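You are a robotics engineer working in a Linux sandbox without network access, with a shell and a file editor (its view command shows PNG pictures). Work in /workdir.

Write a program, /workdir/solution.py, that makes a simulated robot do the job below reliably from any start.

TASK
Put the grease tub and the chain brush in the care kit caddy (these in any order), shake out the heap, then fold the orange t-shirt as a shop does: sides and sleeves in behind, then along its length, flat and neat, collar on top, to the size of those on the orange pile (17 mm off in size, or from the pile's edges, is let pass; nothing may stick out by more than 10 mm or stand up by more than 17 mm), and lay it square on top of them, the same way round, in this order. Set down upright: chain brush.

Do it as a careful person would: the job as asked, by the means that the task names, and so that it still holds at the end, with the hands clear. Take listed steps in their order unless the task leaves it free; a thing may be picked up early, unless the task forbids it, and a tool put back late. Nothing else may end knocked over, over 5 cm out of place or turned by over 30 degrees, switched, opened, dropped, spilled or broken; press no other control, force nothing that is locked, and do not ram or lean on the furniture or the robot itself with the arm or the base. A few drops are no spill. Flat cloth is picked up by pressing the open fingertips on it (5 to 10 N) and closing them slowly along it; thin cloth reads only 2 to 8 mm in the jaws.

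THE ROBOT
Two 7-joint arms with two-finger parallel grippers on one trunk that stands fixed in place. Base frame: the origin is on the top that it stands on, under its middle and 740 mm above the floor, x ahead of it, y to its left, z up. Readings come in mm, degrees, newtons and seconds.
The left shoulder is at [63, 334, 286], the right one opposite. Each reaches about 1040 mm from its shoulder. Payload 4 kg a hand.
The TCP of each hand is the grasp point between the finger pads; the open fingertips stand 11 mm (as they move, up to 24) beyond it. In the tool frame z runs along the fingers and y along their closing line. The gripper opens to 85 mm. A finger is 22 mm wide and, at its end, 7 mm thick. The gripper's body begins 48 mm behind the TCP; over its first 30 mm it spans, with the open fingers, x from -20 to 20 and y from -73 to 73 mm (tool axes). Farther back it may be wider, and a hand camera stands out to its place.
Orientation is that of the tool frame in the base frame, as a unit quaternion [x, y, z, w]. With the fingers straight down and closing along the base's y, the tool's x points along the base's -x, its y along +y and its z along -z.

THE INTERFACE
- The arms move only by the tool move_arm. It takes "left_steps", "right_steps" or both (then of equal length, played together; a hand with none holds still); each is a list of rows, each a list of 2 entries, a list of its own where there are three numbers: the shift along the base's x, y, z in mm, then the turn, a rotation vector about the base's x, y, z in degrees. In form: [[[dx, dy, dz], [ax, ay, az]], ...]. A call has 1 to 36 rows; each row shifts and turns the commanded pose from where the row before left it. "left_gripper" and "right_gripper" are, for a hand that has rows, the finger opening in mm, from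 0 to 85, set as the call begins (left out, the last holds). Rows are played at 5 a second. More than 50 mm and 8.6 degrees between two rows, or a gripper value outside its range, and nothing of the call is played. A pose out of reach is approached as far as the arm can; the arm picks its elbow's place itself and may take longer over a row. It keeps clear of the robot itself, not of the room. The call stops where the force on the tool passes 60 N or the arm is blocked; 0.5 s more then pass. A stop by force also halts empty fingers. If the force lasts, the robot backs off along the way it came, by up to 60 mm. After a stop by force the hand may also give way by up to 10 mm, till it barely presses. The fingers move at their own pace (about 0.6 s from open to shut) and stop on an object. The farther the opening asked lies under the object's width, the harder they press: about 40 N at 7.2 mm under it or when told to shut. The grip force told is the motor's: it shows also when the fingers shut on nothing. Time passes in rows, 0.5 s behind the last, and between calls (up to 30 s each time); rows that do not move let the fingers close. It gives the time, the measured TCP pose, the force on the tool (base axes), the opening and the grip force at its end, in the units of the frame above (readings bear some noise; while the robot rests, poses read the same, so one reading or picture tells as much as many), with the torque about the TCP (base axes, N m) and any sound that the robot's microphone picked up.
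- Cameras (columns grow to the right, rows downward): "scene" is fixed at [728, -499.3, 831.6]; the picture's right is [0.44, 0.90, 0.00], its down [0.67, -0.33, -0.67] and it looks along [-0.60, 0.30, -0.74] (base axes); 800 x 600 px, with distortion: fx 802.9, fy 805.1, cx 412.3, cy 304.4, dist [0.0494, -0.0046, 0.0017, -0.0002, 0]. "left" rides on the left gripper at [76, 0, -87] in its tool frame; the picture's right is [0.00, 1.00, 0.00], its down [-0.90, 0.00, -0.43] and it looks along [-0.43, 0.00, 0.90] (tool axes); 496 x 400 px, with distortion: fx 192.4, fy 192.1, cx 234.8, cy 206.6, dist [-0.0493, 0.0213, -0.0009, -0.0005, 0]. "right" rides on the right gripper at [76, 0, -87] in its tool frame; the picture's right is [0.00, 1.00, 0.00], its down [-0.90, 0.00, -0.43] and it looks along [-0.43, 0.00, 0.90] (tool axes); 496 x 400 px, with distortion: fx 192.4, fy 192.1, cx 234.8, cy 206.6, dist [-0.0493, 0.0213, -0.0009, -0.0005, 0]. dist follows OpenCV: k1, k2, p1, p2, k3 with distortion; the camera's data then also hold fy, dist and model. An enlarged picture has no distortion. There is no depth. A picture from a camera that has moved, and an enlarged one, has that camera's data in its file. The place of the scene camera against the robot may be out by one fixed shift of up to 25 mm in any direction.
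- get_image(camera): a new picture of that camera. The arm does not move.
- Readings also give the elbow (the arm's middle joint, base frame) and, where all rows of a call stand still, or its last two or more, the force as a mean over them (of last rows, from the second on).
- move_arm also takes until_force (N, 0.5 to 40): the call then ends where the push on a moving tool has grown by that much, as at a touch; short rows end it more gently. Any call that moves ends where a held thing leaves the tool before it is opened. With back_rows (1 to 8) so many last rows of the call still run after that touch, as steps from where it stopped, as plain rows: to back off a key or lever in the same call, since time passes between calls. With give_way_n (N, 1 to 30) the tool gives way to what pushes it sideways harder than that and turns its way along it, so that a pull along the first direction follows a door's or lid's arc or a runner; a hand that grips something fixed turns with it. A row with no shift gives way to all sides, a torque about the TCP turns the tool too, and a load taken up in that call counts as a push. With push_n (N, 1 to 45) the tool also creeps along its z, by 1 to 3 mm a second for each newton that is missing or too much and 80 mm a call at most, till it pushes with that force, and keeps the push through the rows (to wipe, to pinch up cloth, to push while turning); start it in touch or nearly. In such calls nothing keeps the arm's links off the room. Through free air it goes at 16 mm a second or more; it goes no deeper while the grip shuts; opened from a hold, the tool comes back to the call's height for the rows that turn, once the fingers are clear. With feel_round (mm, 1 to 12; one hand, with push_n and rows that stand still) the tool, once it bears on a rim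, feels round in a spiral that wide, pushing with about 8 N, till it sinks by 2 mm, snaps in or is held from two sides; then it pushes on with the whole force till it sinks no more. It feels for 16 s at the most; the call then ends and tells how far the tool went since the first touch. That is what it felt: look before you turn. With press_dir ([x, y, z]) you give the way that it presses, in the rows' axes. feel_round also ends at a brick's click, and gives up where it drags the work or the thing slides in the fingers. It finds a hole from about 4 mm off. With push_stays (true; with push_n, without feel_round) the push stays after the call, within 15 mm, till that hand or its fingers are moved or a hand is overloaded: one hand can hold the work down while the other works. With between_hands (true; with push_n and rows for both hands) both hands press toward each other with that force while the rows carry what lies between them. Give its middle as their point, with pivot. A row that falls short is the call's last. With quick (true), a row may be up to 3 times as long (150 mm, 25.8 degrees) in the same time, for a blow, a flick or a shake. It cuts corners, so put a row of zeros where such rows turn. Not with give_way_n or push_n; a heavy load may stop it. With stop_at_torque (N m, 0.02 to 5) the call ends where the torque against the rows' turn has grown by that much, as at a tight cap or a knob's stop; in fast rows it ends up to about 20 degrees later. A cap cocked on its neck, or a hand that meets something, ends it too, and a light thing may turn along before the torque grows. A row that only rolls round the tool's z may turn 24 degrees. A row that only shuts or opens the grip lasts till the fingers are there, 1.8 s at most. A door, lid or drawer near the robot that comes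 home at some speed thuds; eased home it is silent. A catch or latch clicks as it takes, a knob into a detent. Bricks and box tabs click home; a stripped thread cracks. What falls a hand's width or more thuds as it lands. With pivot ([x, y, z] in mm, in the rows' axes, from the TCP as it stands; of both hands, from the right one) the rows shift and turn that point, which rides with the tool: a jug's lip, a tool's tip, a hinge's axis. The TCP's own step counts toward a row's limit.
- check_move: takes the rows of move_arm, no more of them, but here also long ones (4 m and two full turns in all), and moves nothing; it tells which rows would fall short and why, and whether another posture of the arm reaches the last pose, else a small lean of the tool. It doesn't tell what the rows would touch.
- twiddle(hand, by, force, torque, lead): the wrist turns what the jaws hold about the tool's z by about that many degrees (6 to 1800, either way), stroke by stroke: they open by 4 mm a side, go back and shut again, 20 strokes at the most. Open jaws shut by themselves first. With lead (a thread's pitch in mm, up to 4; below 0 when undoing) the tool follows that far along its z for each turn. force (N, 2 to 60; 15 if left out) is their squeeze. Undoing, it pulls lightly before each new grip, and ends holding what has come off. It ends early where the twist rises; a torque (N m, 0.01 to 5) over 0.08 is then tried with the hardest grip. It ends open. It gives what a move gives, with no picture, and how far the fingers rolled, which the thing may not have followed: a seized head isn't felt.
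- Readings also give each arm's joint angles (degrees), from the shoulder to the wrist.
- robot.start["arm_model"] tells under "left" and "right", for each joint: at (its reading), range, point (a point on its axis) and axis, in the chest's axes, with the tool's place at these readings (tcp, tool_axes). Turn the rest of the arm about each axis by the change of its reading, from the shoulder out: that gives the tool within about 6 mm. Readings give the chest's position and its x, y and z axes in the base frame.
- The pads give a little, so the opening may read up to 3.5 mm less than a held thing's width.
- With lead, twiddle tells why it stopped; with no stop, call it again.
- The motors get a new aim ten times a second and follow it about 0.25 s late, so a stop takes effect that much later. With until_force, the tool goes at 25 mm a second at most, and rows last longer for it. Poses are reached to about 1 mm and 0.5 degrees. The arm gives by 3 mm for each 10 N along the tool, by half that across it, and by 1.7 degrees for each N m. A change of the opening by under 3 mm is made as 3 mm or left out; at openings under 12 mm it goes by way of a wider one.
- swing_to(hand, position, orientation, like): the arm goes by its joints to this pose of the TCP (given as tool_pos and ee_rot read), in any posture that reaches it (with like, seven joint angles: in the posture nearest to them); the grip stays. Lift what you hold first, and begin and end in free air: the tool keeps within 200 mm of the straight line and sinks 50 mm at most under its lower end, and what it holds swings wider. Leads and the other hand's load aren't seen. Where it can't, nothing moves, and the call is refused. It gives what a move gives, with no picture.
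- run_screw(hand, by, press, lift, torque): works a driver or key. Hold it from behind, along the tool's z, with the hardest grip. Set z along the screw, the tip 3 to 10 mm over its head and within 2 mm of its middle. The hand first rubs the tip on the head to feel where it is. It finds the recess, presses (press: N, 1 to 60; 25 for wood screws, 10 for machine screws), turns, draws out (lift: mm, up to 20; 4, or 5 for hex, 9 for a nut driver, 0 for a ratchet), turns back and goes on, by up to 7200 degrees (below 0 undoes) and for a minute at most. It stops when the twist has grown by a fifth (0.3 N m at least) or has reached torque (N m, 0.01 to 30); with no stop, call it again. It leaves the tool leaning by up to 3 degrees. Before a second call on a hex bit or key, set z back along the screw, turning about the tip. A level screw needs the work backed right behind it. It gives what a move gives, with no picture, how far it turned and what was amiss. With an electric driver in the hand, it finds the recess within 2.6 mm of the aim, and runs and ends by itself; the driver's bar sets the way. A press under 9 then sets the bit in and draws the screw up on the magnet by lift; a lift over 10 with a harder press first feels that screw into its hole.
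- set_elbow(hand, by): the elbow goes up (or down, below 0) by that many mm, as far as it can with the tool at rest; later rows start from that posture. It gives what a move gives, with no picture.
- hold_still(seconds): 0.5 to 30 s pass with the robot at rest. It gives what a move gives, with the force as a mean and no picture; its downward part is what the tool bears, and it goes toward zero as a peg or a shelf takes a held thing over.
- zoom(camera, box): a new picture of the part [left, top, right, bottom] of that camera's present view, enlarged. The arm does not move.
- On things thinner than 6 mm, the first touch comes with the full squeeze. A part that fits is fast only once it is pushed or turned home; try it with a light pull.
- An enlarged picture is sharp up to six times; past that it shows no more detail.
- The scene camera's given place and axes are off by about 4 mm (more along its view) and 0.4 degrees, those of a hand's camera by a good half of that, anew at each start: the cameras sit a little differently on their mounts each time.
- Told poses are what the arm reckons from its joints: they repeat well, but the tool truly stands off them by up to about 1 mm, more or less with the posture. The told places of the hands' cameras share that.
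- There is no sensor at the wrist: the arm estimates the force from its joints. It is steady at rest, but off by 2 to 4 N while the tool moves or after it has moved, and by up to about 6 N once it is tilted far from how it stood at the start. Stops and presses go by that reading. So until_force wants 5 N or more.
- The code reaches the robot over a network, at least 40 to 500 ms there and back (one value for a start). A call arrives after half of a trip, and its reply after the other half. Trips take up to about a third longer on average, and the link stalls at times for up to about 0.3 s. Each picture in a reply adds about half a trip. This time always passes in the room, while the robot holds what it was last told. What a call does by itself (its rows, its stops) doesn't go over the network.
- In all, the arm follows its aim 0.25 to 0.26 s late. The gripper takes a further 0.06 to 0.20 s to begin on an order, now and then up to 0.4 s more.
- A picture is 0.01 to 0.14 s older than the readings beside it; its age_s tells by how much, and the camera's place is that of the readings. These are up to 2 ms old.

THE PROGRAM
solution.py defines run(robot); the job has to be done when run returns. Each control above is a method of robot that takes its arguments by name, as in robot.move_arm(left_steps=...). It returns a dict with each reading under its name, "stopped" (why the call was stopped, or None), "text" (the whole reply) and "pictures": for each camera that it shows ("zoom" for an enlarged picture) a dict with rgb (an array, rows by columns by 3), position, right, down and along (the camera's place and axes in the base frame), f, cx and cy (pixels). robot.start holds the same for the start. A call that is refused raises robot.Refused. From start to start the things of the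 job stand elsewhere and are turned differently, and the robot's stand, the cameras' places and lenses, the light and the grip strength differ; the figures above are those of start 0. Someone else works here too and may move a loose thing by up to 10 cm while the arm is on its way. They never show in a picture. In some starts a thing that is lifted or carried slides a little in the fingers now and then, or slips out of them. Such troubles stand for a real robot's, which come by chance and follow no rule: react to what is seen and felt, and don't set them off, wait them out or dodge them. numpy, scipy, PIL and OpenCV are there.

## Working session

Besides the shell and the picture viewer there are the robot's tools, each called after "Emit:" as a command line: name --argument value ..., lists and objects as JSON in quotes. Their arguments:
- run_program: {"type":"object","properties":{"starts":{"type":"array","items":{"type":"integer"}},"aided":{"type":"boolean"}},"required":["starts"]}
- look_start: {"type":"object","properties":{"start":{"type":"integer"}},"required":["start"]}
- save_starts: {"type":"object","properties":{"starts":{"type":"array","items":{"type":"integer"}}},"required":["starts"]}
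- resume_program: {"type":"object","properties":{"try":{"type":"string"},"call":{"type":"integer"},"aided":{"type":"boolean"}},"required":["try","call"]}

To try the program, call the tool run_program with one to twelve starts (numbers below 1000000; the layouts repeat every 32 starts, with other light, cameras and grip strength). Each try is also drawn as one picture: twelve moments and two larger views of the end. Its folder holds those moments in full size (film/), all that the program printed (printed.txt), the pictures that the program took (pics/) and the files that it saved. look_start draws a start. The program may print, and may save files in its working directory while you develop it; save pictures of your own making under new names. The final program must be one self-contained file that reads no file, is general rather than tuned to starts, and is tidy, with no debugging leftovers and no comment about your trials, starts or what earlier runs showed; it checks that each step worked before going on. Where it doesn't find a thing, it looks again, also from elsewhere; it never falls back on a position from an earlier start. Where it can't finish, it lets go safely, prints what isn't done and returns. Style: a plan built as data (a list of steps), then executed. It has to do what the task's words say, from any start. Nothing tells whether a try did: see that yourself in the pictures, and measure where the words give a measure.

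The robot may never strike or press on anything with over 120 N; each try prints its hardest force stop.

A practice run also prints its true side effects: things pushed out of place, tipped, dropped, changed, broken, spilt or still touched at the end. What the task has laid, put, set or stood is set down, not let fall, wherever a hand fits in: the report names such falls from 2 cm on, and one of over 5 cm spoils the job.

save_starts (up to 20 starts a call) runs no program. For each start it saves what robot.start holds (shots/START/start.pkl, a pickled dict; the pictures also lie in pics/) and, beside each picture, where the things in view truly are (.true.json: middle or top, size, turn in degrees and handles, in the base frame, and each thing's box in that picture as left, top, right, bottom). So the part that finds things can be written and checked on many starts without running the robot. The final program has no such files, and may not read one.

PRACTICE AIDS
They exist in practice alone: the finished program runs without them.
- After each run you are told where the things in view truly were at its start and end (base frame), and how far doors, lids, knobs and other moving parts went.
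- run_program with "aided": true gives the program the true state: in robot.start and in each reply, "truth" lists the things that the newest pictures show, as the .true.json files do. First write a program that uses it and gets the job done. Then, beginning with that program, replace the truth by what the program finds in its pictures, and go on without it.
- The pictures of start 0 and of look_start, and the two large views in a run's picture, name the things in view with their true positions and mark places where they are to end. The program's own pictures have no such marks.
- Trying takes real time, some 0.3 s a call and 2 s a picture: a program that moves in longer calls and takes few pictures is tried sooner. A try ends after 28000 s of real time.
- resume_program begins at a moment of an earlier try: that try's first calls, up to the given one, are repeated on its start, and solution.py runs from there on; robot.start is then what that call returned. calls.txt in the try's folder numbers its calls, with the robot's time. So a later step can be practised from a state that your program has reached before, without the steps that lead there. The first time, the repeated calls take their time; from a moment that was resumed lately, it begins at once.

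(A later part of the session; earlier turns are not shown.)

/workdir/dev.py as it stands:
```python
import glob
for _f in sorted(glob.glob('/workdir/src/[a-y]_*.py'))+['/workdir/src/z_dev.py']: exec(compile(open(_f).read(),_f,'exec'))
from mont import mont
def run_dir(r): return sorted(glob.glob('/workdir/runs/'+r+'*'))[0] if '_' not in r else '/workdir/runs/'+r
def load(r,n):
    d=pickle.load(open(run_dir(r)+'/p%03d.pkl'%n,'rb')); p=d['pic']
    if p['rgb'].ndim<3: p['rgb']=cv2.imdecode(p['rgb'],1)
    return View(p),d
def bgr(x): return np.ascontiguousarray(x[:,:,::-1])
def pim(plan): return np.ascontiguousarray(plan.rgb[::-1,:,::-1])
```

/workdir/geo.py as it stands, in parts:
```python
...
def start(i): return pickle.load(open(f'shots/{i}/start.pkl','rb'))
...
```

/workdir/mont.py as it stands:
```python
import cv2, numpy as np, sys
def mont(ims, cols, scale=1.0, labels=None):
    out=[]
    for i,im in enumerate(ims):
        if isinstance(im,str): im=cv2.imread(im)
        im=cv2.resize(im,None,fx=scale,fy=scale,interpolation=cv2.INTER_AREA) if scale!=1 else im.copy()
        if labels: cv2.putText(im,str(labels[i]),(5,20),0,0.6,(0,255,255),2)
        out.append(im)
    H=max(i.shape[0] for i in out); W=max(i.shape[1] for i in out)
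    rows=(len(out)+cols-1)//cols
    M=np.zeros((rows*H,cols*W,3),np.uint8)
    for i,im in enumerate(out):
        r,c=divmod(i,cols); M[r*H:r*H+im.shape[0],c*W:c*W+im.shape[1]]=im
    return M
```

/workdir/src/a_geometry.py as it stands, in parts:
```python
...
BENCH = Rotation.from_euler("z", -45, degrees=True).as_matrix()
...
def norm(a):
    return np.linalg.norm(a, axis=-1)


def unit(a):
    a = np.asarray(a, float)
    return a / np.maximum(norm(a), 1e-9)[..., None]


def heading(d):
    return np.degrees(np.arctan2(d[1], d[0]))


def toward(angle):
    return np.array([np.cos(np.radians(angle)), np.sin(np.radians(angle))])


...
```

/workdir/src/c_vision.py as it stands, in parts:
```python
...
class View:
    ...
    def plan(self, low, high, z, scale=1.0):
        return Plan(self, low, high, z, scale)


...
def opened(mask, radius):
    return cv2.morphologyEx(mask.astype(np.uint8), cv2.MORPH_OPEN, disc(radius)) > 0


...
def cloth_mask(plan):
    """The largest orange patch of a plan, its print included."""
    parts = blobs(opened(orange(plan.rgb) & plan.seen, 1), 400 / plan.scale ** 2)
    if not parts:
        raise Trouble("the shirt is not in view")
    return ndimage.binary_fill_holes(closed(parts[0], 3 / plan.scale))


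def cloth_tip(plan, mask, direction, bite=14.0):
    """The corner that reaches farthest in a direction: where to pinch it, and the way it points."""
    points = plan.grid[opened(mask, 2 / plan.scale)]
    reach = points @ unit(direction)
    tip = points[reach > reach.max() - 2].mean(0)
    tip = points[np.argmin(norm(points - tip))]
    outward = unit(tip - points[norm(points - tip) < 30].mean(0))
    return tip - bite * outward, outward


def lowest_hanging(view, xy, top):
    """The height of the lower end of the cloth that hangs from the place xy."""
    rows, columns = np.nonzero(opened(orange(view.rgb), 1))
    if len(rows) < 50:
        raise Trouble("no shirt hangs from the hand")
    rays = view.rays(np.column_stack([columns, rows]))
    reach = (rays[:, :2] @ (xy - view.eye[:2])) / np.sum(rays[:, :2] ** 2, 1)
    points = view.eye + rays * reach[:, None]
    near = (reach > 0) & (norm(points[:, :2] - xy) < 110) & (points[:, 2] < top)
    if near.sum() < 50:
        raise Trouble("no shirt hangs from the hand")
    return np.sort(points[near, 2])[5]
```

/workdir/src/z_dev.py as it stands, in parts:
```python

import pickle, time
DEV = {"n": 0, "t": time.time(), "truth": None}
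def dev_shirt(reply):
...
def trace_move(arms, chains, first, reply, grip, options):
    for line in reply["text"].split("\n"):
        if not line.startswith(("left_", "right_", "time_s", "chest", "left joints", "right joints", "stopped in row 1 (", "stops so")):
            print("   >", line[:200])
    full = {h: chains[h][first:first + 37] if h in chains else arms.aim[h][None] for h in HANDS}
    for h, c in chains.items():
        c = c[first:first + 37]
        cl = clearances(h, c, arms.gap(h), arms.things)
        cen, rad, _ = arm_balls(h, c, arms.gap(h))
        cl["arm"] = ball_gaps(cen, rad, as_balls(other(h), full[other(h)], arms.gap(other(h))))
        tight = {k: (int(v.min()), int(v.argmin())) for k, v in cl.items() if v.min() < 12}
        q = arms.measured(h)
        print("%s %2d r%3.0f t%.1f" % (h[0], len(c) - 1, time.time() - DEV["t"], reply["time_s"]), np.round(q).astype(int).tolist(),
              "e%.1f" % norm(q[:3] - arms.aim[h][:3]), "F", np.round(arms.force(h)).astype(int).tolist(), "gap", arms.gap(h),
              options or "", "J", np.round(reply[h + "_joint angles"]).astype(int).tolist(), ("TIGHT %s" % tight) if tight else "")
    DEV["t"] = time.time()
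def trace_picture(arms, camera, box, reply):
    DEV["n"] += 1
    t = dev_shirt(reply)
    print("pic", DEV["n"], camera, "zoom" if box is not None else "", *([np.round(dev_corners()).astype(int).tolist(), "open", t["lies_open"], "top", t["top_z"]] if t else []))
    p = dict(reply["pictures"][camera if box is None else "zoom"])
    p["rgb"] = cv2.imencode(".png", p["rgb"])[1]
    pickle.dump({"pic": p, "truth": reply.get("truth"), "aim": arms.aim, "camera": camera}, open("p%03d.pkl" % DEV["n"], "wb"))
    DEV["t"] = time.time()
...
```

Emit:
run_program --starts '[0,1,7,10,18,29]' --aided true

```text
start 0: the program crashed; ended at 35 s after 21 calls; force stops 0; side effects: club tee is still touched; picture: runs/012_start0/film.png
truly, at the start (base frame, mm): grease tub middle [244.0, -254.0, 19.0], turned -53.0 degrees; care kit caddy top [268.0, -436.0, 4.0], turned -45.0 degrees; chain brush middle [182.0, -317.0, 18.0], turned -50.0 degrees; orange t-shirt middle [267.0, 55.0, 22.0], its own corners (two of the hem, then the upper outer ends) [[224.0, 89.0, 3.0], [274.0, 54.0, 2.0], [227.0, -3.0, 1.0], [350.0, 146.0, 2.0]], the middle of its top edge [320.0, 30.0, 2.0], 22% lying open; yellow polishing cloth middle [482.0, -190.0, 16.0], its own corners [[506.0, -205.0, 1.0], [440.0, -266.0, 1.0], [548.0, -249.0, 48.0], [583.0, -112.0, 1.0]], 27% lying open; care kit caddy middle [299.0, -405.0, 11.0], turned -45.0 degrees; wash bottle middle [329.0, -170.0, 49.0], turned -45.0 degrees; oil bottle middle [285.0, -214.0, 44.0], turned -45.0 degrees; bottle cap middle [142.0, -357.0, 10.0], turned -45.0 degrees; bottle cap middle [108.0, -391.0, 10.0], turned -45.0 degrees
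truly, at the end (base frame, mm): grease tub middle [244.0, -254.0, 19.0], turned -53.0 degrees; care kit caddy top [268.0, -436.0, 4.0], turned -45.0 degrees; chain brush middle [182.0, -317.0, 18.0], turned -50.0 degrees; orange t-shirt middle [487.0, -91.0, 142.0], its own corners (two of the hem, then the upper outer ends) [[448.0, -115.0, 284.0], [449.0, -154.0, 214.0], [409.0, -141.0, 1.0], [428.0, -49.0, 5.0]], the middle of its top edge [500.0, -43.0, 2.0], 12% lying open; wash bottle middle [329.0, -170.0, 49.0], turned -45.0 degrees; yellow polishing cloth middle [482.0, -190.0, 16.0], its own corners [[506.0, -205.0, 1.0], [440.0, -266.0, 1.0], [547.0, -250.0, 48.0], [583.0, -112.0, 1.0]], 27% lying open; oil bottle middle [285.0, -214.0, 44.0], turned -45.0 degrees
 20, 0, 0] e2.3 F [2, -1, 0] gap 40.5  J [67, 10, -27, 110, 5, 62, -120] 
pic 2 right  [[95, 221, 3], [156, 232, 2], [163, 158, 1], [144, 351, 2], [205, 247, 2]] open 0.22 top 65.0
pic 3 right zoom [[95, 221, 3], [156, 232, 2], [163, 158, 1], [144, 351, 2], [205, 247, 2]] open 0.22 top 65.0
r  4 r  2 t12.9 [39, 215, 243, 20, 0, 0] e1.7 F [1, -1, 1] gap 40.5  J [61, 27, -21, 86, 10, 69, -109] 
pic 4 right  [[95, 221, 3], [156, 232, 2], [163, 158, 1], [144, 351, 2], [205, 247, 2]] open 0.22 top 65.0
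pic 5 right zoom [[95, 221, 3], [156, 232, 2], [163, 158, 1], [144, 351, 2], [205, 247, 2]] open 0.22 top 65.0
r  4 r  1 t14.9 [57, 239, 110, -8, 0, 0] e2.0 F [2, 0, 0] gap 40.5  J [64, 37, -12, 95, 9, 50, -133] 
r  2 r  5 t16.7 [58, 240, 37, -8, 0, 0] e1.1 F [1, -2, 1] gap 40.5  J [65, 44, -10, 98, 11, 39, -134] 
r  2 r  5 t17.7 [58, 240, 26, -8, 0, 0] e2.2 F [0, -2, 5] gap 40.5  J [66, 45, -9, 98, 11, 38, -134] 
r  2 r 41 t23.5 [57, 240, 28, -8, 0, 0] e4.3 F [1, -2, 7] gap 4.4  J [66, 45, -9, 98, 11, 38, -134] 
r 16 r 26 t27.4 [200, 269, 591, 0, 4, 23] e1.1 F [1, -1, -3] gap 4.4  J [55, 13, -10, 43, 14, 103, -104] 
l  4 r 10 t29.6 [-19, 199, 380, -90, 0, 0] e1.3 F [0, 0, 0] gap 40.5  J [55, -17, -9, 107, -2, 91, 72] 
pic 6 left  [[175, 246, 495], [192, 209, 430], [250, 190, 191], [131, 282, 216], [239, 313, 181]] open 0.12 top 585.0
lowest 169.34788993742075
pic 7 right  [[175, 246, 495], [192, 210, 430], [247, 190, 191], [130, 284, 216], [239, 313, 181]] open 0.12 top 585.0
pic 8 scene  [[175, 246, 495], [192, 210, 430], [245, 191, 190], [130, 286, 216], [238, 313, 181]] open 0.12 top 585.0
r 11 r 16 t32.9 [420, 279, 379, 0, 0, 0] e1.4 F [0, -1, 0] gap 4.4  J [23, 25, -8, 61, 3, 94, -75] 
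l  6 r 11 t34.9 [151, 319, 243, -90, 0, 0] e0.7 F [0, 1, 0] gap 40.5  J [44, 9, 7, 109, -1, 62, 99] 
pic 9 left  [[397, 236, 284], [425, 209, 214], [389, 190, 1], [337, 268, 5], [384, 323, 2]] open 0.12 top 373.0
pic 10 left zoom [[398, 235, 284], [426, 209, 214], [389, 190, 1], [337, 268, 5], [384, 323, 2]] open 0.12 top 373.0
Traceback (most recent call last):
  File "solution.py", line 505, in run
    mask = cloth_mask(plan)
  File "solution.py", line 372, in cloth_mask
    raise Trouble("the shirt is not in view")
<run_path>.Trouble: the shirt is not in view

start 1: the program crashed; ended at 33 s after 21 calls; force stops 0; side effects: club tee is still touched; picture: runs/012_start1/film.png
truly, at the start (base frame, mm): grease tub middle [354.0, -359.0, 19.0], turned -55.0 degrees; care kit caddy top [375.0, -542.0, 4.0], turned -45.0 degrees; chain brush middle [296.0, -424.0, 18.0], turned -60.0 degrees; orange t-shirt middle [402.0, -88.0, 22.0], its own corners (two of the hem, then the upper outer ends) [[354.0, -59.0, 3.0], [409.0, -89.0, 2.0], [368.0, -150.0, 1.0], [473.0, 12.0, 2.0]], the middle of its top edge [457.0, -107.0, 2.0], 22% lying open; care kit caddy middle [405.0, -511.0, 11.0], turned -45.0 degrees; oil bottle middle [391.0, -320.0, 44.0], turned -45.0 degrees; bottle cap middle [248.0, -463.0, 10.0], turned -45.0 degrees; wash bottle middle [435.0, -276.0, 49.0], turned -45.0 degrees; bottle cap middle [214.0, -497.0, 10.0], turned -45.0 degrees; yellow polishing cloth middle [588.0, -296.0, 16.0], its own corners [[612.0, -311.0, 1.0], [546.0, -372.0, 1.0], [654.0, -355.0, 48.0], [689.0, -218.0, 1.0]], 27% lying open
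truly, at the end (base frame, mm): grease tub middle [354.0, -359.0, 19.0], turned -55.0 degrees; care kit caddy top [375.0, -542.0, 4.0], turned -45.0 degrees; chain brush middle [296.0, -424.0, 18.0], turned -60.0 degrees; orange t-shirt middle [484.0, -98.0, 139.0], its own corners (two of the hem, then the upper outer ends) [[458.0, -92.0, 292.0], [484.0, -190.0, 210.0], [402.0, -123.0, 1.0], [430.0, -35.0, 9.0]], the middle of its top edge [496.0, -49.0, 2.0], 13% lying open; wash bottle middle [435.0, -276.0, 49.0], turned -45.0 degrees; oil bottle middle [391.0, -320.0, 44.0], turned -45.0 degrees; yellow polishing cloth middle [588.0, -296.0, 16.0], its own corners [[612.0, -311.0, 1.0], [546.0, -372.0, 1.0], [654.0, -355.0, 48.0], [689.0, -218.0, 1.0]], 27% lying open
, 0] e0.4 F [1, -1, 2] gap 40.5  J [34, -5, -19, 124, -2, 61, -77] 
pic 2 right  [[292, 209, 3], [352, 226, 2], [366, 154, 1], [326, 343, 2], [399, 247, 2]] open 0.22 top 65.0
pic 3 right zoom [[292, 209, 3], [352, 226, 2], [366, 154, 1], [326, 343, 2], [399, 247, 2]] open 0.22 top 65.0
r  4 r  1 t12.8 [235, 214, 243, 20, 0, 0] e1.3 F [0, 0, -1] gap 40.5  J [39, 18, -15, 98, 5, 65, -81] 
pic 4 right  [[292, 209, 3], [352, 226, 2], [366, 154, 1], [326, 343, 2], [399, 247, 2]] open 0.22 top 65.0
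pic 5 right zoom [[292, 209, 3], [352, 226, 2], [366, 154, 1], [326, 343, 2], [399, 247, 2]] open 0.22 top 65.0
r  4 r  2 t15.0 [252, 227, 111, -9, 0, 0] e1.4 F [-1, -1, 2] gap 40.5  J [44, 30, -6, 108, 5, 43, -107] 
r  2 r  2 t16.1 [252, 227, 37, -9, 0, 0] e1.6 F [-1, 0, 2] gap 40.5  J [45, 38, -4, 112, 5, 30, -107] 
r  2 r  6 t17.3 [252, 227, 26, -9, 0, 0] e3.0 F [1, 0, 6] gap 40.5  J [45, 40, -4, 112, 5, 29, -107] 
r  2 r 19 t19.8 [252, 227, 28, -9, 0, 0] e4.2 F [0, -2, 9] gap 3.9  J [46, 39, -4, 112, 5, 29, -107] 
r 16 r 30 t23.7 [200, 271, 591, 0, 4, 23] e1.3 F [-1, 0, 1] gap 3.7  J [55, 13, -9, 42, 13, 103, -103] 
l  4 r 12 t26.1 [-20, 200, 380, -90, 0, 0] e0.3 F [1, 1, 2] gap 40.5  J [41, -18, -17, 107, -5, 91, 78] 
pic 6 left  [[176, 279, 510], [255, 205, 441], [197, 209, 201], [161, 319, 217], [237, 305, 186]] open 0.11 top 585.0
lowest 167.74061416305744
pic 7 right  [[177, 280, 509], [256, 205, 442], [197, 211, 201], [165, 322, 216], [246, 303, 187]] open 0.11 top 585.0
pic 8 scene  [[176, 279, 510], [256, 205, 441], [200, 209, 201], [158, 317, 217], [240, 305, 186]] open 0.11 top 585.0
r 11 r 18 t30.1 [421, 281, 381, 0, 0, 0] e1.4 F [-1, 0, 0] gap 3.7  J [25, 25, -5, 60, 2, 94, -74] 
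l  6 r 12 t32.2 [150, 320, 242, -90, 0, 0] e0.6 F [1, 1, 2] gap 40.5  J [33, 9, -5, 109, 1, 62, 97] 
pic 9 left  [[389, 259, 292], [477, 209, 211], [371, 197, 1], [329, 279, 9], [385, 316, 2]] open 0.13 top 373.0
pic 10 left zoom [[389, 259, 292], [477, 208, 211], [371, 197, 1], [329, 279, 9], [385, 316, 2]] open 0.13 top 373.0
Traceback (most recent call last):
  File "solution.py", line 505, in run
    mask = cloth_mask(plan)
  File "solution.py", line 372, in cloth_mask
    raise Trouble("the shirt is not in view")
<run_path>.Trouble: the shirt is not in view

start 7: the program crashed; ended at 30 s after 21 calls; force stops 0; side effects: club tee is still touched; picture: runs/012_start7/film.png
truly, at the start (base frame, mm): grease tub middle [277.0, -294.0, 19.0], turned -50.0 degrees; care kit caddy top [304.0, -471.0, 4.0], turned -45.0 degrees; chain brush middle [234.0, -350.0, 18.0], turned -46.0 degrees; orange t-shirt middle [399.0, -14.0, 22.0], its own corners (two of the hem, then the upper outer ends) [[343.0, -14.0, 3.0], [405.0, -11.0, 2.0], [403.0, -84.0, 1.0], [407.0, 109.0, 2.0]], the middle of its top edge [455.0, -1.0, 2.0], 22% lying open; care kit caddy middle [335.0, -440.0, 11.0], turned -45.0 degrees; wash bottle middle [364.0, -206.0, 49.0], turned -45.0 degrees; yellow polishing cloth middle [517.0, -225.0, 16.0], its own corners [[541.0, -240.0, 1.0], [476.0, -301.0, 1.0], [583.0, -285.0, 48.0], [618.0, -147.0, 1.0]], 27% lying open; oil bottle middle [320.0, -250.0, 44.0], turned -45.0 degrees; bottle cap middle [178.0, -392.0, 10.0], turned -45.0 degrees; bottle cap middle [144.0, -426.0, 10.0], turned -45.0 degrees
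truly, at the end (base frame, mm): grease tub middle [277.0, -294.0, 19.0], turned -50.0 degrees; care kit caddy top [304.0, -471.0, 4.0], turned -45.0 degrees; chain brush middle [234.0, -350.0, 18.0], turned -46.0 degrees; orange t-shirt middle [494.0, -110.0, 139.0], its own corners (two of the hem, then the upper outer ends) [[446.0, -93.0, 289.0], [440.0, -161.0, 212.0], [426.0, -144.0, 1.0], [444.0, -57.0, 1.0]], the middle of its top edge [498.0, -44.0, 4.0], 12% lying open; wash bottle middle [364.0, -206.0, 49.0], turned -45.0 degrees; yellow polishing cloth middle [517.0, -225.0, 16.0], its own corners [[541.0, -240.0, 1.0], [476.0, -301.0, 1.0], [583.0, -285.0, 48.0], [618.0, -147.0, 1.0]], 27% lying open; oil bottle middle [320.0, -250.0, 44.0], turned -45.0 degrees
0, -2, 3] gap 40.5  J [20, 5, -48, 116, 5, 61, -95] 
pic 2 right  [[252, 233, 3], [294, 279, 2], [344, 226, 1], [211, 365, 2], [322, 321, 2]] open 0.22 top 65.0
pic 3 right zoom [[252, 233, 3], [294, 279, 2], [344, 226, 1], [211, 365, 2], [322, 321, 2]] open 0.22 top 65.0
r  4 r  1 t11.6 [175, 253, 243, 20, 0, 0] e0.7 F [2, -3, 2] gap 40.5  J [31, 29, -41, 88, 20, 71, -100] 
pic 4 right  [[252, 233, 3], [294, 279, 2], [344, 226, 1], [211, 365, 2], [322, 321, 2]] open 0.22 top 65.0
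pic 5 right zoom [[252, 233, 3], [294, 279, 2], [344, 226, 1], [211, 365, 2], [322, 321, 2]] open 0.22 top 65.0
r  4 r  2 t13.5 [210, 227, 111, 18, 0, 0] e1.7 F [2, 2, 1] gap 40.5  J [30, 35, -35, 106, 27, 47, -105] 
r  2 r  2 t14.5 [210, 228, 37, 18, 0, 0] e1.1 F [1, 0, 3] gap 40.5  J [35, 42, -28, 109, 32, 36, -110] 
r  2 r  5 t15.6 [210, 228, 26, 18, 0, 0] e2.7 F [1, -1, 8] gap 40.5  J [36, 44, -27, 110, 33, 35, -111] 
r  2 r 20 t18.2 [209, 228, 28, 19, 0, 0] e4.2 F [0, -2, 11] gap 3.5  J [36, 43, -27, 110, 33, 34, -111] 
r 15 r 29 t22.0 [200, 270, 591, 0, -4, 24] e1.0 F [0, -1, 2] gap 3.5  J [31, 14, -38, 44, 13, 100, -106] 
l  4 r  8 t23.6 [-21, 201, 381, -90, 0, 0] e1.6 F [0, -1, 1] gap 40.5  J [59, -18, -6, 107, -2, 91, 71] 
pic 6 left  [[161, 253, 500], [198, 198, 422], [242, 214, 176], [114, 299, 217], [250, 317, 180]] open 0.12 top 584.0
lowest 183.8513180379016
pic 7 right  [[162, 252, 499], [199, 197, 422], [245, 216, 176], [115, 300, 217], [250, 319, 180]] open 0.12 top 584.0
pic 8 scene  [[162, 252, 500], [199, 197, 422], [245, 216, 176], [112, 297, 218], [245, 320, 180]] open 0.12 top 584.0
r 11 r 19 t27.9 [420, 279, 382, 0, 0, 0] e1.8 F [2, -1, 3] gap 3.5  J [9, 29, -36, 60, 17, 96, -85] 
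l  6 r 11 t30.0 [149, 321, 243, -90, 0, 0] e1.7 F [-2, -1, 1] gap 40.5  J [47, 9, 11, 110, -2, 62, 100] 
pic 9 left  [[381, 250, 289], [425, 197, 212], [403, 199, 1], [354, 274, 1], [383, 321, 4]] open 0.12 top 374.0
pic 10 left zoom [[381, 250, 289], [425, 197, 212], [403, 199, 1], [354, 274, 1], [383, 321, 4]] open 0.12 top 374.0
Traceback (most recent call last):
  File "solution.py", line 505, in run
    mask = cloth_mask(plan)
  File "solution.py", line 372, in cloth_mask
    raise Trouble("the shirt is not in view")
<run_path>.Trouble: the shirt is not in view

start 10: the program crashed; ended at 29 s after 21 calls; force stops 0; side effects: club tee is still touched; picture: runs/012_start10/film.png
truly, at the start (base frame, mm): grease tub middle [361.0, -369.0, 19.0], turned -28.0 degrees; care kit caddy top [375.0, -542.0, 4.0], turned -45.0 degrees; chain brush middle [288.0, -403.0, 18.0], turned -48.0 degrees; orange t-shirt middle [384.0, -83.0, 22.0], its own corners (two of the hem, then the upper outer ends) [[332.0, -63.0, 3.0], [391.0, -82.0, 2.0], [362.0, -150.0, 1.0], [436.0, 28.0, 2.0]], the middle of its top edge [441.0, -92.0, 2.0], 22% lying open; care kit caddy middle [405.0, -511.0, 11.0], turned -45.0 degrees; wash bottle middle [435.0, -276.0, 49.0], turned -45.0 degrees; bottle cap middle [248.0, -463.0, 10.0], turned -45.0 degrees; bottle cap middle [214.0, -497.0, 10.0], turned -45.0 degrees; oil bottle middle [391.0, -320.0, 44.0], turned -45.0 degrees; yellow polishing cloth middle [588.0, -296.0, 16.0], its own corners [[612.0, -311.0, 1.0], [546.0, -372.0, 1.0], [654.0, -355.0, 48.0], [689.0, -218.0, 1.0]], 27% lying open
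truly, at the end (base frame, mm): grease tub middle [361.0, -369.0, 19.0], turned -28.0 degrees; care kit caddy top [375.0, -542.0, 4.0], turned -45.0 degrees; chain brush middle [288.0, -403.0, 18.0], turned -48.0 degrees; orange t-shirt middle [491.0, -104.0, 141.0], its own corners (two of the hem, then the upper outer ends) [[455.0, -108.0, 301.0], [461.0, -192.0, 220.0], [419.0, -140.0, 1.0], [435.0, -61.0, 4.0]], the middle of its top edge [505.0, -53.0, 2.0], 12% lying open; wash bottle middle [435.0, -276.0, 49.0], turned -45.0 degrees; oil bottle middle [391.0, -320.0, 44.0], turned -45.0 degrees; yellow polishing cloth middle [588.0, -296.0, 16.0], its own corners [[612.0, -311.0, 1.0], [546.0, -372.0, 1.0], [654.0, -355.0, 48.0], [689.0, -218.0, 1.0]], 27% lying open
-1, 1] gap 40.5  J [23, -7, -33, 124, -4, 61, -78] 
pic 2 right  [[279, 190, 3], [334, 218, 2], [362, 150, 1], [288, 328, 2], [377, 247, 2]] open 0.22 top 65.0
pic 3 right zoom [[279, 190, 3], [334, 218, 2], [362, 150, 1], [288, 328, 2], [377, 247, 2]] open 0.22 top 65.0
r  4 r  1 t11.3 [216, 201, 243, 20, 0, 0] e1.4 F [-1, 0, 0] gap 40.5  J [29, 19, -32, 99, 11, 65, -90] 
pic 4 right  [[279, 190, 3], [334, 218, 2], [362, 150, 1], [288, 328, 2], [377, 247, 2]] open 0.22 top 65.0
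pic 5 right zoom [[279, 190, 3], [334, 218, 2], [362, 150, 1], [288, 328, 2], [377, 247, 2]] open 0.22 top 65.0
r  4 r  1 t13.2 [237, 199, 110, 0, 0, 0] e1.5 F [-2, 0, 1] gap 40.5  J [35, 29, -22, 113, 16, 41, -111] 
r  2 r  3 t14.3 [237, 200, 36, 0, 0, 0] e0.7 F [-1, 0, 1] gap 40.5  J [39, 38, -16, 116, 20, 29, -115] 
r  2 r  5 t15.3 [237, 200, 26, 0, 0, 0] e2.2 F [0, 0, 5] gap 40.7  J [40, 39, -16, 116, 22, 27, -117] 
r  2 r 18 t17.7 [236, 200, 27, 0, 0, 0] e3.9 F [0, -1, 7] gap 4.1  J [39, 39, -16, 116, 22, 28, -116] 
r 16 r 28 t21.7 [198, 269, 590, 0, 4, 24] e2.0 F [-1, -1, -2] gap 3.6  J [47, 14, -25, 43, 20, 103, -106] 
l  4 r  9 t23.3 [-21, 200, 380, -90, 0, 0] e1.1 F [-1, -1, 0] gap 40.5  J [64, -18, -3, 107, -1, 91, 68] 
pic 6 left  [[178, 255, 522], [215, 190, 436], [224, 207, 191], [136, 311, 220], [258, 302, 185]] open 0.12 top 585.0
lowest 176.70370237050838
pic 7 right  [[177, 254, 522], [216, 189, 436], [219, 208, 190], [127, 311, 222], [249, 304, 184]] open 0.11 top 585.0
pic 8 scene  [[177, 254, 523], [216, 190, 435], [214, 209, 190], [121, 306, 224], [241, 306, 184]] open 0.11 top 585.0
r 11 r 17 t26.9 [419, 279, 380, 0, 0, 0] e1.3 F [-1, 1, -1] gap 3.6  J [14, 27, -26, 60, 11, 95, -81] 
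l  6 r 11 t28.8 [149, 320, 243, -90, 0, 0] e1.1 F [-2, -2, -1] gap 40.5  J [51, 9, 16, 110, -3, 62, 101] 
pic 9 left  [[398, 245, 301], [462, 191, 220], [395, 197, 1], [351, 264, 4], [395, 320, 2]] open 0.12 top 373.0
pic 10 left zoom [[398, 245, 301], [462, 190, 220], [395, 197, 1], [351, 264, 4], [395, 320, 2]] open 0.12 top 373.0
Traceback (most recent call last):
  File "solution.py", line 505, in run
    mask = cloth_mask(plan)
  File "solution.py", line 372, in cloth_mask
    raise Trouble("the shirt is not in view")
<run_path>.Trouble: the shirt is not in view

start 18: the program crashed; ended at 37 s after 21 calls; force stops 0; side effects: club tee is still touched; picture: runs/012_start18/film.png
truly, at the start (base frame, mm): grease tub middle [323.0, -334.0, 19.0], turned -40.0 degrees; care kit caddy top [339.0, -507.0, 4.0], turned -45.0 degrees; chain brush middle [261.0, -370.0, 18.0], turned -47.0 degrees; orange t-shirt middle [352.0, -18.0, 22.0], its own corners (two of the hem, then the upper outer ends) [[296.0, -20.0, 3.0], [358.0, -14.0, 2.0], [358.0, -88.0, 1.0], [355.0, 105.0, 2.0]], the middle of its top edge [408.0, -3.0, 2.0], 22% lying open; care kit caddy middle [370.0, -476.0, 11.0], turned -45.0 degrees; oil bottle middle [356.0, -285.0, 44.0], turned -45.0 degrees; wash bottle middle [400.0, -241.0, 49.0], turned -45.0 degrees; yellow polishing cloth middle [553.0, -261.0, 16.0], its own corners [[577.0, -275.0, 1.0], [511.0, -337.0, 1.0], [618.0, -320.0, 48.0], [653.0, -183.0, 1.0]], 27% lying open; bottle cap middle [213.0, -428.0, 10.0], turned -45.0 degrees; bottle cap middle [179.0, -462.0, 10.0], turned -45.0 degrees
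truly, at the end (base frame, mm): grease tub middle [323.0, -334.0, 19.0], turned -40.0 degrees; care kit caddy top [339.0, -507.0, 4.0], turned -45.0 degrees; chain brush middle [261.0, -370.0, 18.0], turned -47.0 degrees; orange t-shirt middle [497.0, -107.0, 143.0], its own corners (two of the hem, then the upper outer ends) [[488.0, -104.0, 322.0], [408.0, -128.0, 239.0], [476.0, -151.0, 1.0], [427.0, -120.0, 9.0]], the middle of its top edge [454.0, -41.0, 2.0], 13% lying open; wash bottle middle [400.0, -241.0, 49.0], turned -45.0 degrees; yellow polishing cloth middle [553.0, -261.0, 16.0], its own corners [[577.0, -275.0, 1.0], [511.0, -337.0, 1.0], [618.0, -320.0, 48.0], [653.0, -183.0, 1.0]], 27% lying open; oil bottle middle [356.0, -285.0, 44.0], turned -45.0 degrees
0, 0, 0] gap 40.4  J [42, 0, -31, 119, 0, 61, -98] 
pic 2 right  [[223, 195, 3], [263, 243, 2], [315, 191, 1], [177, 325, 2], [291, 286, 2]] open 0.22 top 65.0
pic 3 right zoom [[223, 195, 3], [263, 243, 2], [315, 191, 1], [177, 325, 2], [291, 286, 2]] open 0.22 top 65.0
r  4 r  2 t12.8 [149, 216, 244, 20, 0, 0] e1.2 F [-1, 1, 0] gap 40.4  J [43, 22, -26, 94, 10, 67, -97] 
pic 4 right  [[223, 195, 3], [263, 243, 2], [315, 191, 1], [177, 325, 2], [291, 286, 2]] open 0.22 top 65.0
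pic 5 right zoom [[223, 195, 3], [263, 243, 2], [315, 191, 1], [177, 325, 2], [291, 286, 2]] open 0.22 top 65.0
r  4 r  1 t15.3 [179, 186, 112, 13, 0, 0] e2.7 F [-1, -1, 1] gap 40.4  J [44, 28, -20, 113, 14, 41, -105] 
r  2 r  2 t16.6 [179, 186, 38, 13, 0, 0] e2.2 F [-2, -3, 2] gap 40.4  J [48, 37, -16, 117, 20, 29, -110] 
r  2 r  6 t17.8 [179, 187, 26, 13, 0, 0] e2.3 F [0, 0, 5] gap 40.4  J [49, 39, -15, 117, 21, 27, -111] 
r  2 r 40 t23.8 [179, 187, 27, 13, 0, 0] e3.8 F [0, 0, 7] gap 6.4  J [49, 38, -15, 117, 21, 26, -111] 
r 15 r 25 t27.7 [200, 269, 591, 0, 4, 24] e1.7 F [-1, -1, 0] gap 6.0  J [49, 13, -20, 43, 18, 103, -105] 
l  4 r  8 t29.3 [-20, 200, 380, -90, 0, 0] e0.6 F [-2, 0, -1] gap 40.4  J [52, -18, -10, 107, -3, 91, 74] 
pic 6 left  [[202, 277, 535], [158, 210, 446], [314, 232, 189], [207, 231, 218], [220, 301, 182]] open 0.11 top 589.0
lowest 172.2620825996077
pic 7 right  [[202, 279, 535], [156, 214, 445], [309, 235, 187], [203, 237, 217], [218, 307, 182]] open 0.11 top 589.0
pic 8 scene  [[202, 278, 535], [156, 211, 446], [308, 238, 187], [201, 235, 218], [214, 305, 182]] open 0.11 top 589.0
r 11 r 18 t33.7 [421, 278, 381, 0, 0, 0] e2.2 F [-3, 0, -1] gap 6.0  J [17, 26, -19, 60, 8, 94, -79] 
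l  6 r 11 t35.8 [150, 320, 243, -90, 0, 0] e0.4 F [-1, -1, 0] gap 40.4  J [42, 9, 5, 109, -1, 62, 99] 
pic 9 left  [[419, 272, 322], [380, 197, 239], [443, 230, 1], [387, 218, 9], [350, 292, 2]] open 0.13 top 377.0
pic 10 left zoom [[419, 272, 322], [379, 198, 239], [443, 230, 1], [387, 218, 9], [350, 292, 2]] open 0.13 top 377.0
Traceback (most recent call last):
  File "solution.py", line 505, in run
    mask = cloth_mask(plan)
  File "solution.py", line 372, in cloth_mask
    raise Trouble("the shirt is not in view")
<run_path>.Trouble: the shirt is not in view

start 29: the program ran to its end; ended at 66 s after 37 calls; force stops 0; side effects: club tee is still touched; picture: runs/012_start29/film.png
truly, at the start (base frame, mm): grease tub middle [285.0, -303.0, 19.0], turned -41.0 degrees; care kit caddy top [304.0, -471.0, 4.0], turned -45.0 degrees; chain brush middle [206.0, -336.0, 18.0], turned -121.0 degrees; orange t-shirt middle [354.0, 29.0, 22.0], its own corners (two of the hem, then the upper outer ends) [[303.0, 51.0, 3.0], [361.0, 29.0, 2.0], [329.0, -37.0, 1.0], [411.0, 138.0, 2.0]], the middle of its top edge [411.0, 18.0, 2.0], 22% lying open; care kit caddy middle [334.0, -441.0, 11.0], turned -45.0 degrees; wash bottle middle [364.0, -206.0, 49.0], turned -45.0 degrees; yellow polishing cloth middle [517.0, -226.0, 16.0], its own corners [[541.0, -240.0, 1.0], [475.0, -301.0, 1.0], [583.0, -285.0, 48.0], [618.0, -148.0, 1.0]], 27% lying open; oil bottle middle [320.0, -250.0, 44.0], turned -45.0 degrees; bottle cap middle [177.0, -392.0, 10.0], turned -45.0 degrees; bottle cap middle [144.0, -426.0, 10.0], turned -45.0 degrees
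truly, at the end (base frame, mm): grease tub middle [285.0, -303.0, 19.0], turned -41.0 degrees; care kit caddy top [304.0, -471.0, 4.0], turned -45.0 degrees; chain brush middle [206.0, -336.0, 18.0], turned -121.0 degrees; orange t-shirt middle [359.0, 156.0, 54.0], its own corners (two of the hem, then the upper outer ends) [[506.0, 63.0, 34.0], [441.0, 14.0, 2.0], [227.0, 215.0, 43.0], [314.0, 118.0, 8.0]], the middle of its top edge [279.0, 251.0, 150.0], 25% lying open; wash bottle middle [364.0, -206.0, 49.0], turned -45.0 degrees; oil bottle middle [320.0, -250.0, 44.0], turned -45.0 degrees; yellow polishing cloth middle [517.0, -225.0, 16.0], its own corners [[541.0, -240.0, 1.0], [475.0, -301.0, 1.0], [583.0, -285.0, 48.0], [618.0, -148.0, 1.0]], 28% lying open; bottle cap middle [177.0, -392.0, 10.0], turned -45.0 degrees; care kit caddy middle [334.0, -441.0, 11.0], turned -45.0 degrees; bottle cap middle [144.0, -426.0, 10.0], turned -45.0 degrees
, 240, 462], [301, 200, 198], [141, 295, 210], [220, 301, 178]] open 0.12 top 584.0
r 11 r 19 t33.8 [420, 279, 381, 0, 0, 0] e1.7 F [-2, 1, 0] gap 4.0  J [27, 25, -1, 61, 0, 94, -73] 
l  6 r 10 t35.8 [149, 319, 242, -90, -1, 0] e1.1 F [0, 0, -1] gap 40.3  J [51, 9, 15, 109, -3, 62, 101] 
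pic 9 left  [[392, 260, 315], [359, 221, 258], [467, 229, 4], [366, 328, 1], [358, 304, 2]] open 0.13 top 374.0
pic 10 left zoom [[392, 260, 315], [359, 221, 258], [467, 229, 4], [366, 328, 1], [358, 304, 2]] open 0.13 top 374.0
l  9 r 15 t40.3 [330, 294, 110, -22, 0, 0] e1.0 F [0, 0, -1] gap 40.3  J [60, 42, 28, 88, -22, 56, 41] TIGHT {'arm': (-1, 9)}
l  2 r  8 t42.3 [330, 294, 35, -22, 0, 0] e1.2 F [1, -1, 0] gap 40.3  J [57, 48, 24, 91, -25, 46, 44] TIGHT {'arm': (-1, 0)}
l  2 r  5 t43.6 [330, 294, 24, -22, 0, 0] e1.0 F [0, 0, 1] gap 40.3  J [58, 49, 24, 91, -26, 45, 45] 
l  2 r  6 t45.2 [331, 295, 26, -22, 0, 0] e2.5 F [0, 1, 4] gap 3.2  J [58, 49, 25, 91, -26, 45, 45] 
l 14 r 19 t49.1 [19, 170, 430, 0, 0, 0] e0.9 F [3, 0, -1] gap 3.2  J [96, -12, 18, 94, 4, 98, -33] TIGHT {'arm': (-9, 4)}
r 14 r 19 t49.1 [408, 169, 443, 0, 0, 0] e4.0 F [-4, 2, -1] gap 4.0  J [24, 10, 0, 70, 0, 100, -70] TIGHT {'arm': (-9, 4)}
pic 11 scene  [[385, 184, 431], [400, 121, 292], [74, 151, 270], [169, 196, 164], [24, 190, 378]] open 0.2 top 442.0
l 12 r 16 t53.1 [20, 360, 200, 0, 0, 0] e0.7 F [3, 1, -1] gap 3.2  J [87, -7, 59, 133, 8, 52, 12] 
r 12 r 16 t53.1 [407, 359, 203, 0, 0, 0] e4.2 F [-3, 0, 2] gap 4.0  J [31, 40, -1, 69, 1, 72, -77] 
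pic 12 scene  [[385, 374, 191], [395, 313, 51], [69, 336, 39], [173, 295, 5], [23, 380, 149]] open 0.2 top 212.0
pic 13 right  [[385, 374, 191], [395, 309, 53], [69, 334, 39], [173, 295, 5], [24, 379, 149]] open 0.21 top 212.0
r  4 r  9 t55.9 [394, 378, 74, 0, 1, 12] e7.4 F [-7, 0, 3] gap 4.0  J [32, 43, -2, 90, 0, 35, -78] 
r  2 r 10 t57.9 [394, 379, 74, 0, 1, 12] e7.4 F [0, 1, 0] gap 40.0  J [32, 44, -2, 90, 0, 35, -77] 
r  4 r  8 t60.4 [400, 369, 201, 0, 2, 12] e1.0 F [0, 0, 0] gap 40.0  J [32, 33, -1, 83, 0, 52, -77] 
r 12 r 16 t63.7 [270, 120, 263, 90, 0, 0] e1.5 F [1, 2, -1] gap 40.0  J [25, 4, -23, 111, 2, 65, -3] 
pic 14 right  [[313, 402, 34], [302, 322, 2], [8, 313, 43], [139, 305, 8], [20, 375, 150]] open 0.25 top 210.0
pic 15 right zoom [[313, 402, 34], [302, 322, 2], [8, 313, 43], [139, 305, 8], [20, 375, 150]] open 0.25 top 210.0
pic 16 scene  [[313, 402, 34], [302, 322, 2], [8, 313, 43], [139, 305, 8], [20, 375, 150]] open 0.25 top 210.0
```

```bash
cd /workdir && python3 - <<'E'
from dev import *
ims=[]
for s in (0,7,18):
    v,d=load('012_start%d'%s,5)
    t=[x for x in d['truth'] if x['name']=='orange t-shirt'][0]; c=(BENCH.T@t['centre'])[:2]
    p=v.plan(c-160,c+160,2,0.5); ims.append(pim(p))
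for s in (0,7,18):
    ims.append(cv2.imread(glob.glob('runs/012_start%d/pics/*left.png'%s)[-2] if 0 else sorted(glob.glob('runs/012_start%d/pics/*left.png'%s))[1]))
cv2.imwrite('v/a.png',mont(ims,3)[:1040])
E
```

```text
(no output)
```

View /workdir/v/a.png

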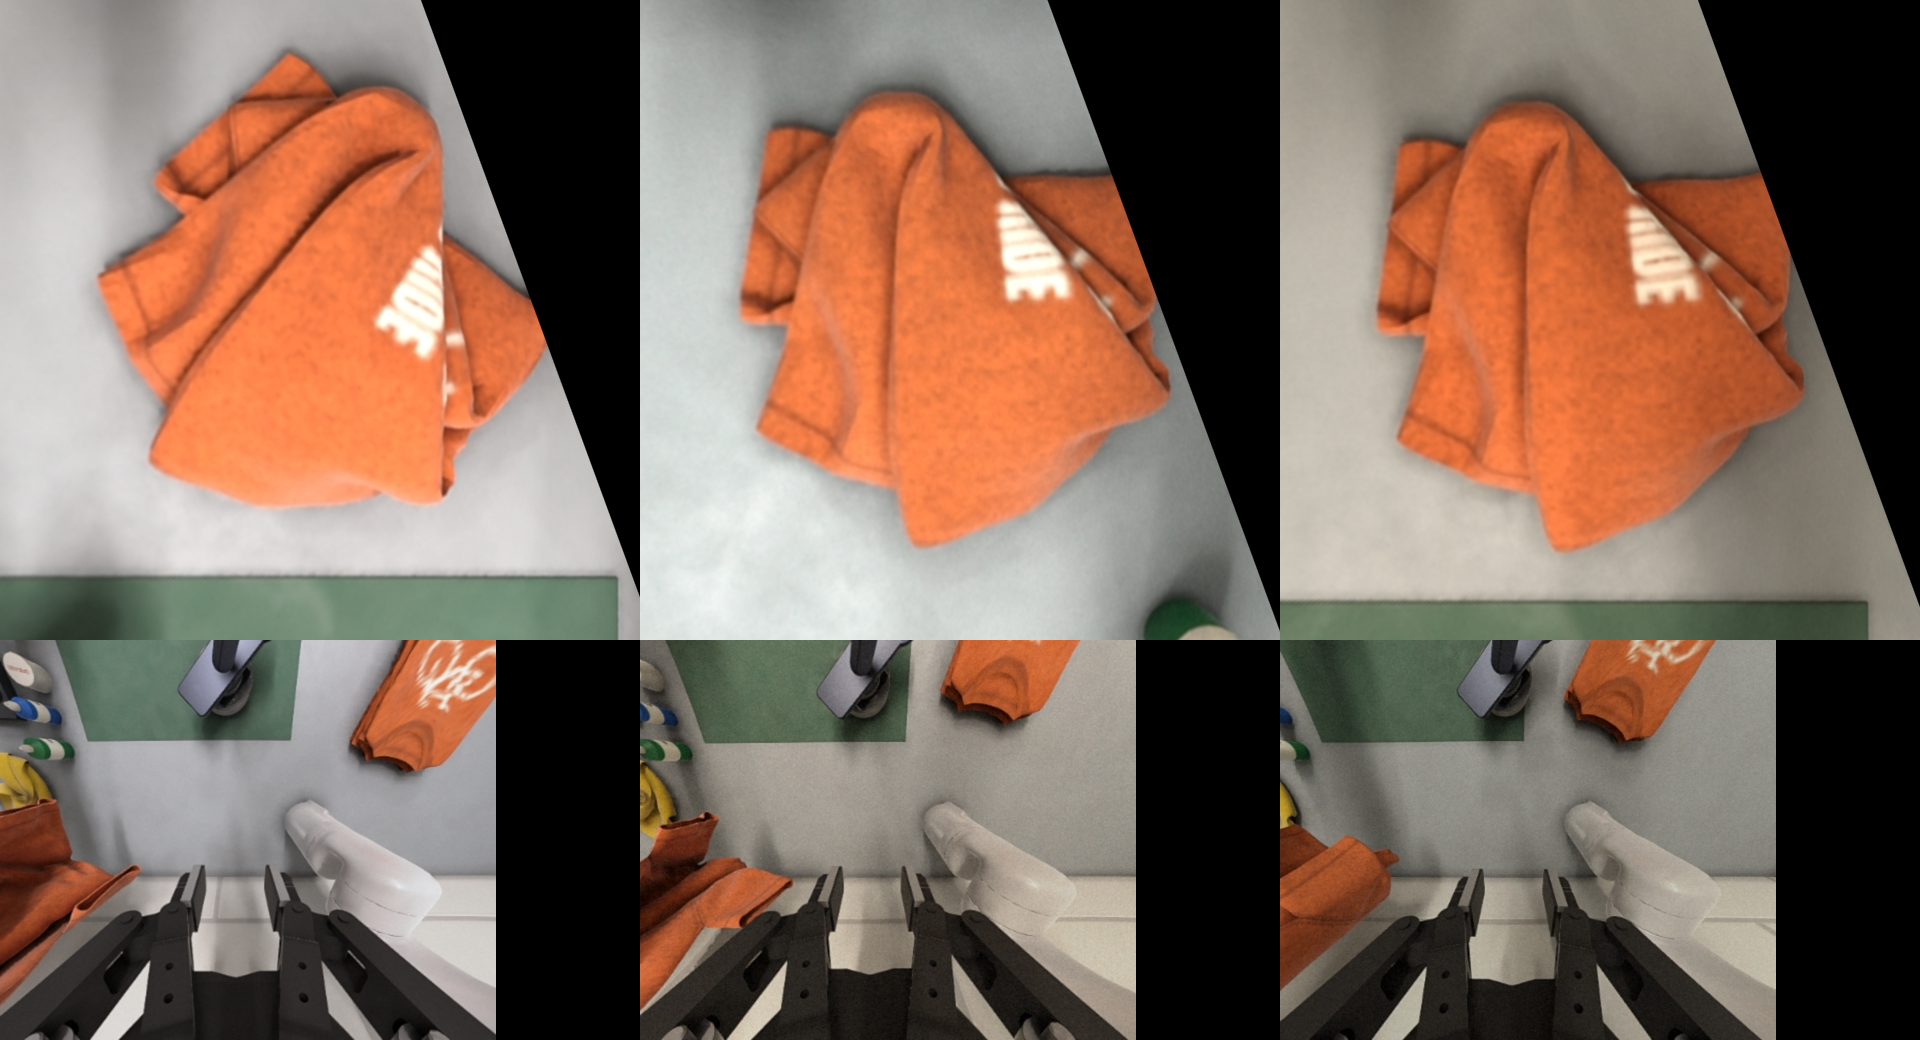

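```bash
cd /workdir && python3 - <<'E'
s=open('src/z_dev.py').read()
s=s.replace('''import pickle, time
''','''import pickle, time, builtins
def log(*a):
    with open("log.txt", "a") as f: builtins.print(*a, file=f)
''').replace('print("   >"','log("   >"').replace('print("%s %2d','log("%s %2d').replace('print("pic"','log("pic"')
s+='''
def dev_thing(robot, name, key="centre"):
    for t in robot.start.get("truth") or []:
        if t["name"] == name and key in t:
            return BENCH.T @ t[key]
def dev_variant(robot, n):
    return int(abs(robot.start["pictures"]["left"]["f"]) * 10) % n
'''
open('src/z_dev.py','w').write(s)
s=open('src/c_vision.py').read()
a=s.index('def cloth_tip'); b=s.index('def lowest_hanging')
s=s[:a]+'''def cloth_tip(plan, mask, direction, sharp=0.0):
    """The corner that reaches farthest in a direction, and the way it points.
    sharp favours pointed corners over round folds."""
    mask = opened(mask, 1.5 / plan.scale)
    points = plan.grid[mask]
    score = points @ unit(direction)
    if sharp:
        score += sharp * plan.scale * ndimage.distance_transform_edt(~opened(mask, 22 / plan.scale))[mask]
    tip = points[score > score.max() - 2].mean(0)
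    for _ in range(2):
        near = points[norm(points - tip) < 28]
        outward = unit(tip - near.mean(0))
        reach = near @ outward
        tip = near[reach > reach.max() - 1].mean(0)
    return tip, outward


'''+s[b:]
open('src/c_vision.py','w').write(s)
E
python3 - <<'E'
import os; os.chdir('/workdir')
from dev import *
ims=[]
for s in (0,1,7,10,18,29):
    v,d=load('012_start%d'%s,5)
    t=[x for x in d['truth'] if x['name']=='orange t-shirt'][0]; c=(BENCH.T@t['centre'])[:2]
    p=v.plan(c-170,c+170,2,1); m=cloth_mask(p)
    p2=load('012_start%d'%s,3)[0].plan(c-170,c+170,2,1); m2=m&(cloth_mask(p2)|~p2.seen)
    a,ao=cloth_tip(p,m,toward(113),3); b,bo=cloth_tip(p,m2,toward(190),0)
    print(s,a.round(),heading(ao).round(),(BENCH.T@t['own_corners'][3]).round(),b.round(),heading(bo).round())
    im=np.ascontiguousarray(p.rgb[:,:,::-1])
    for q,o in((a,ao),(b,bo)): cv2.line(im,tuple((q-p.low).astype(int).tolist()),tuple((q-12*o-p.low).astype(int).tolist()),(0,255,0),2)
    ims.append(im[::-1])
cv2.imwrite('v/a.png',mont(ims,6))
E
```

```text
0 [135. 359.] 93.0 [144. 351.   2.] [ 41. 249.] 163.0
1 [316. 351.] 100.0 [326. 343.   2.] [236. 231.] 168.0
7 [198. 366.] 130.0 [211. 365.   2.] [185. 277.] -149.0
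10 [280. 334.] 105.0 [288. 328.   2.] [222. 202.] 177.0
18 [163. 323.] 132.0 [177. 325.   2.] [152. 234.] -148.0
29 [183. 391.] 105.0 [193. 388.   2.] [120. 262.] 174.0
```

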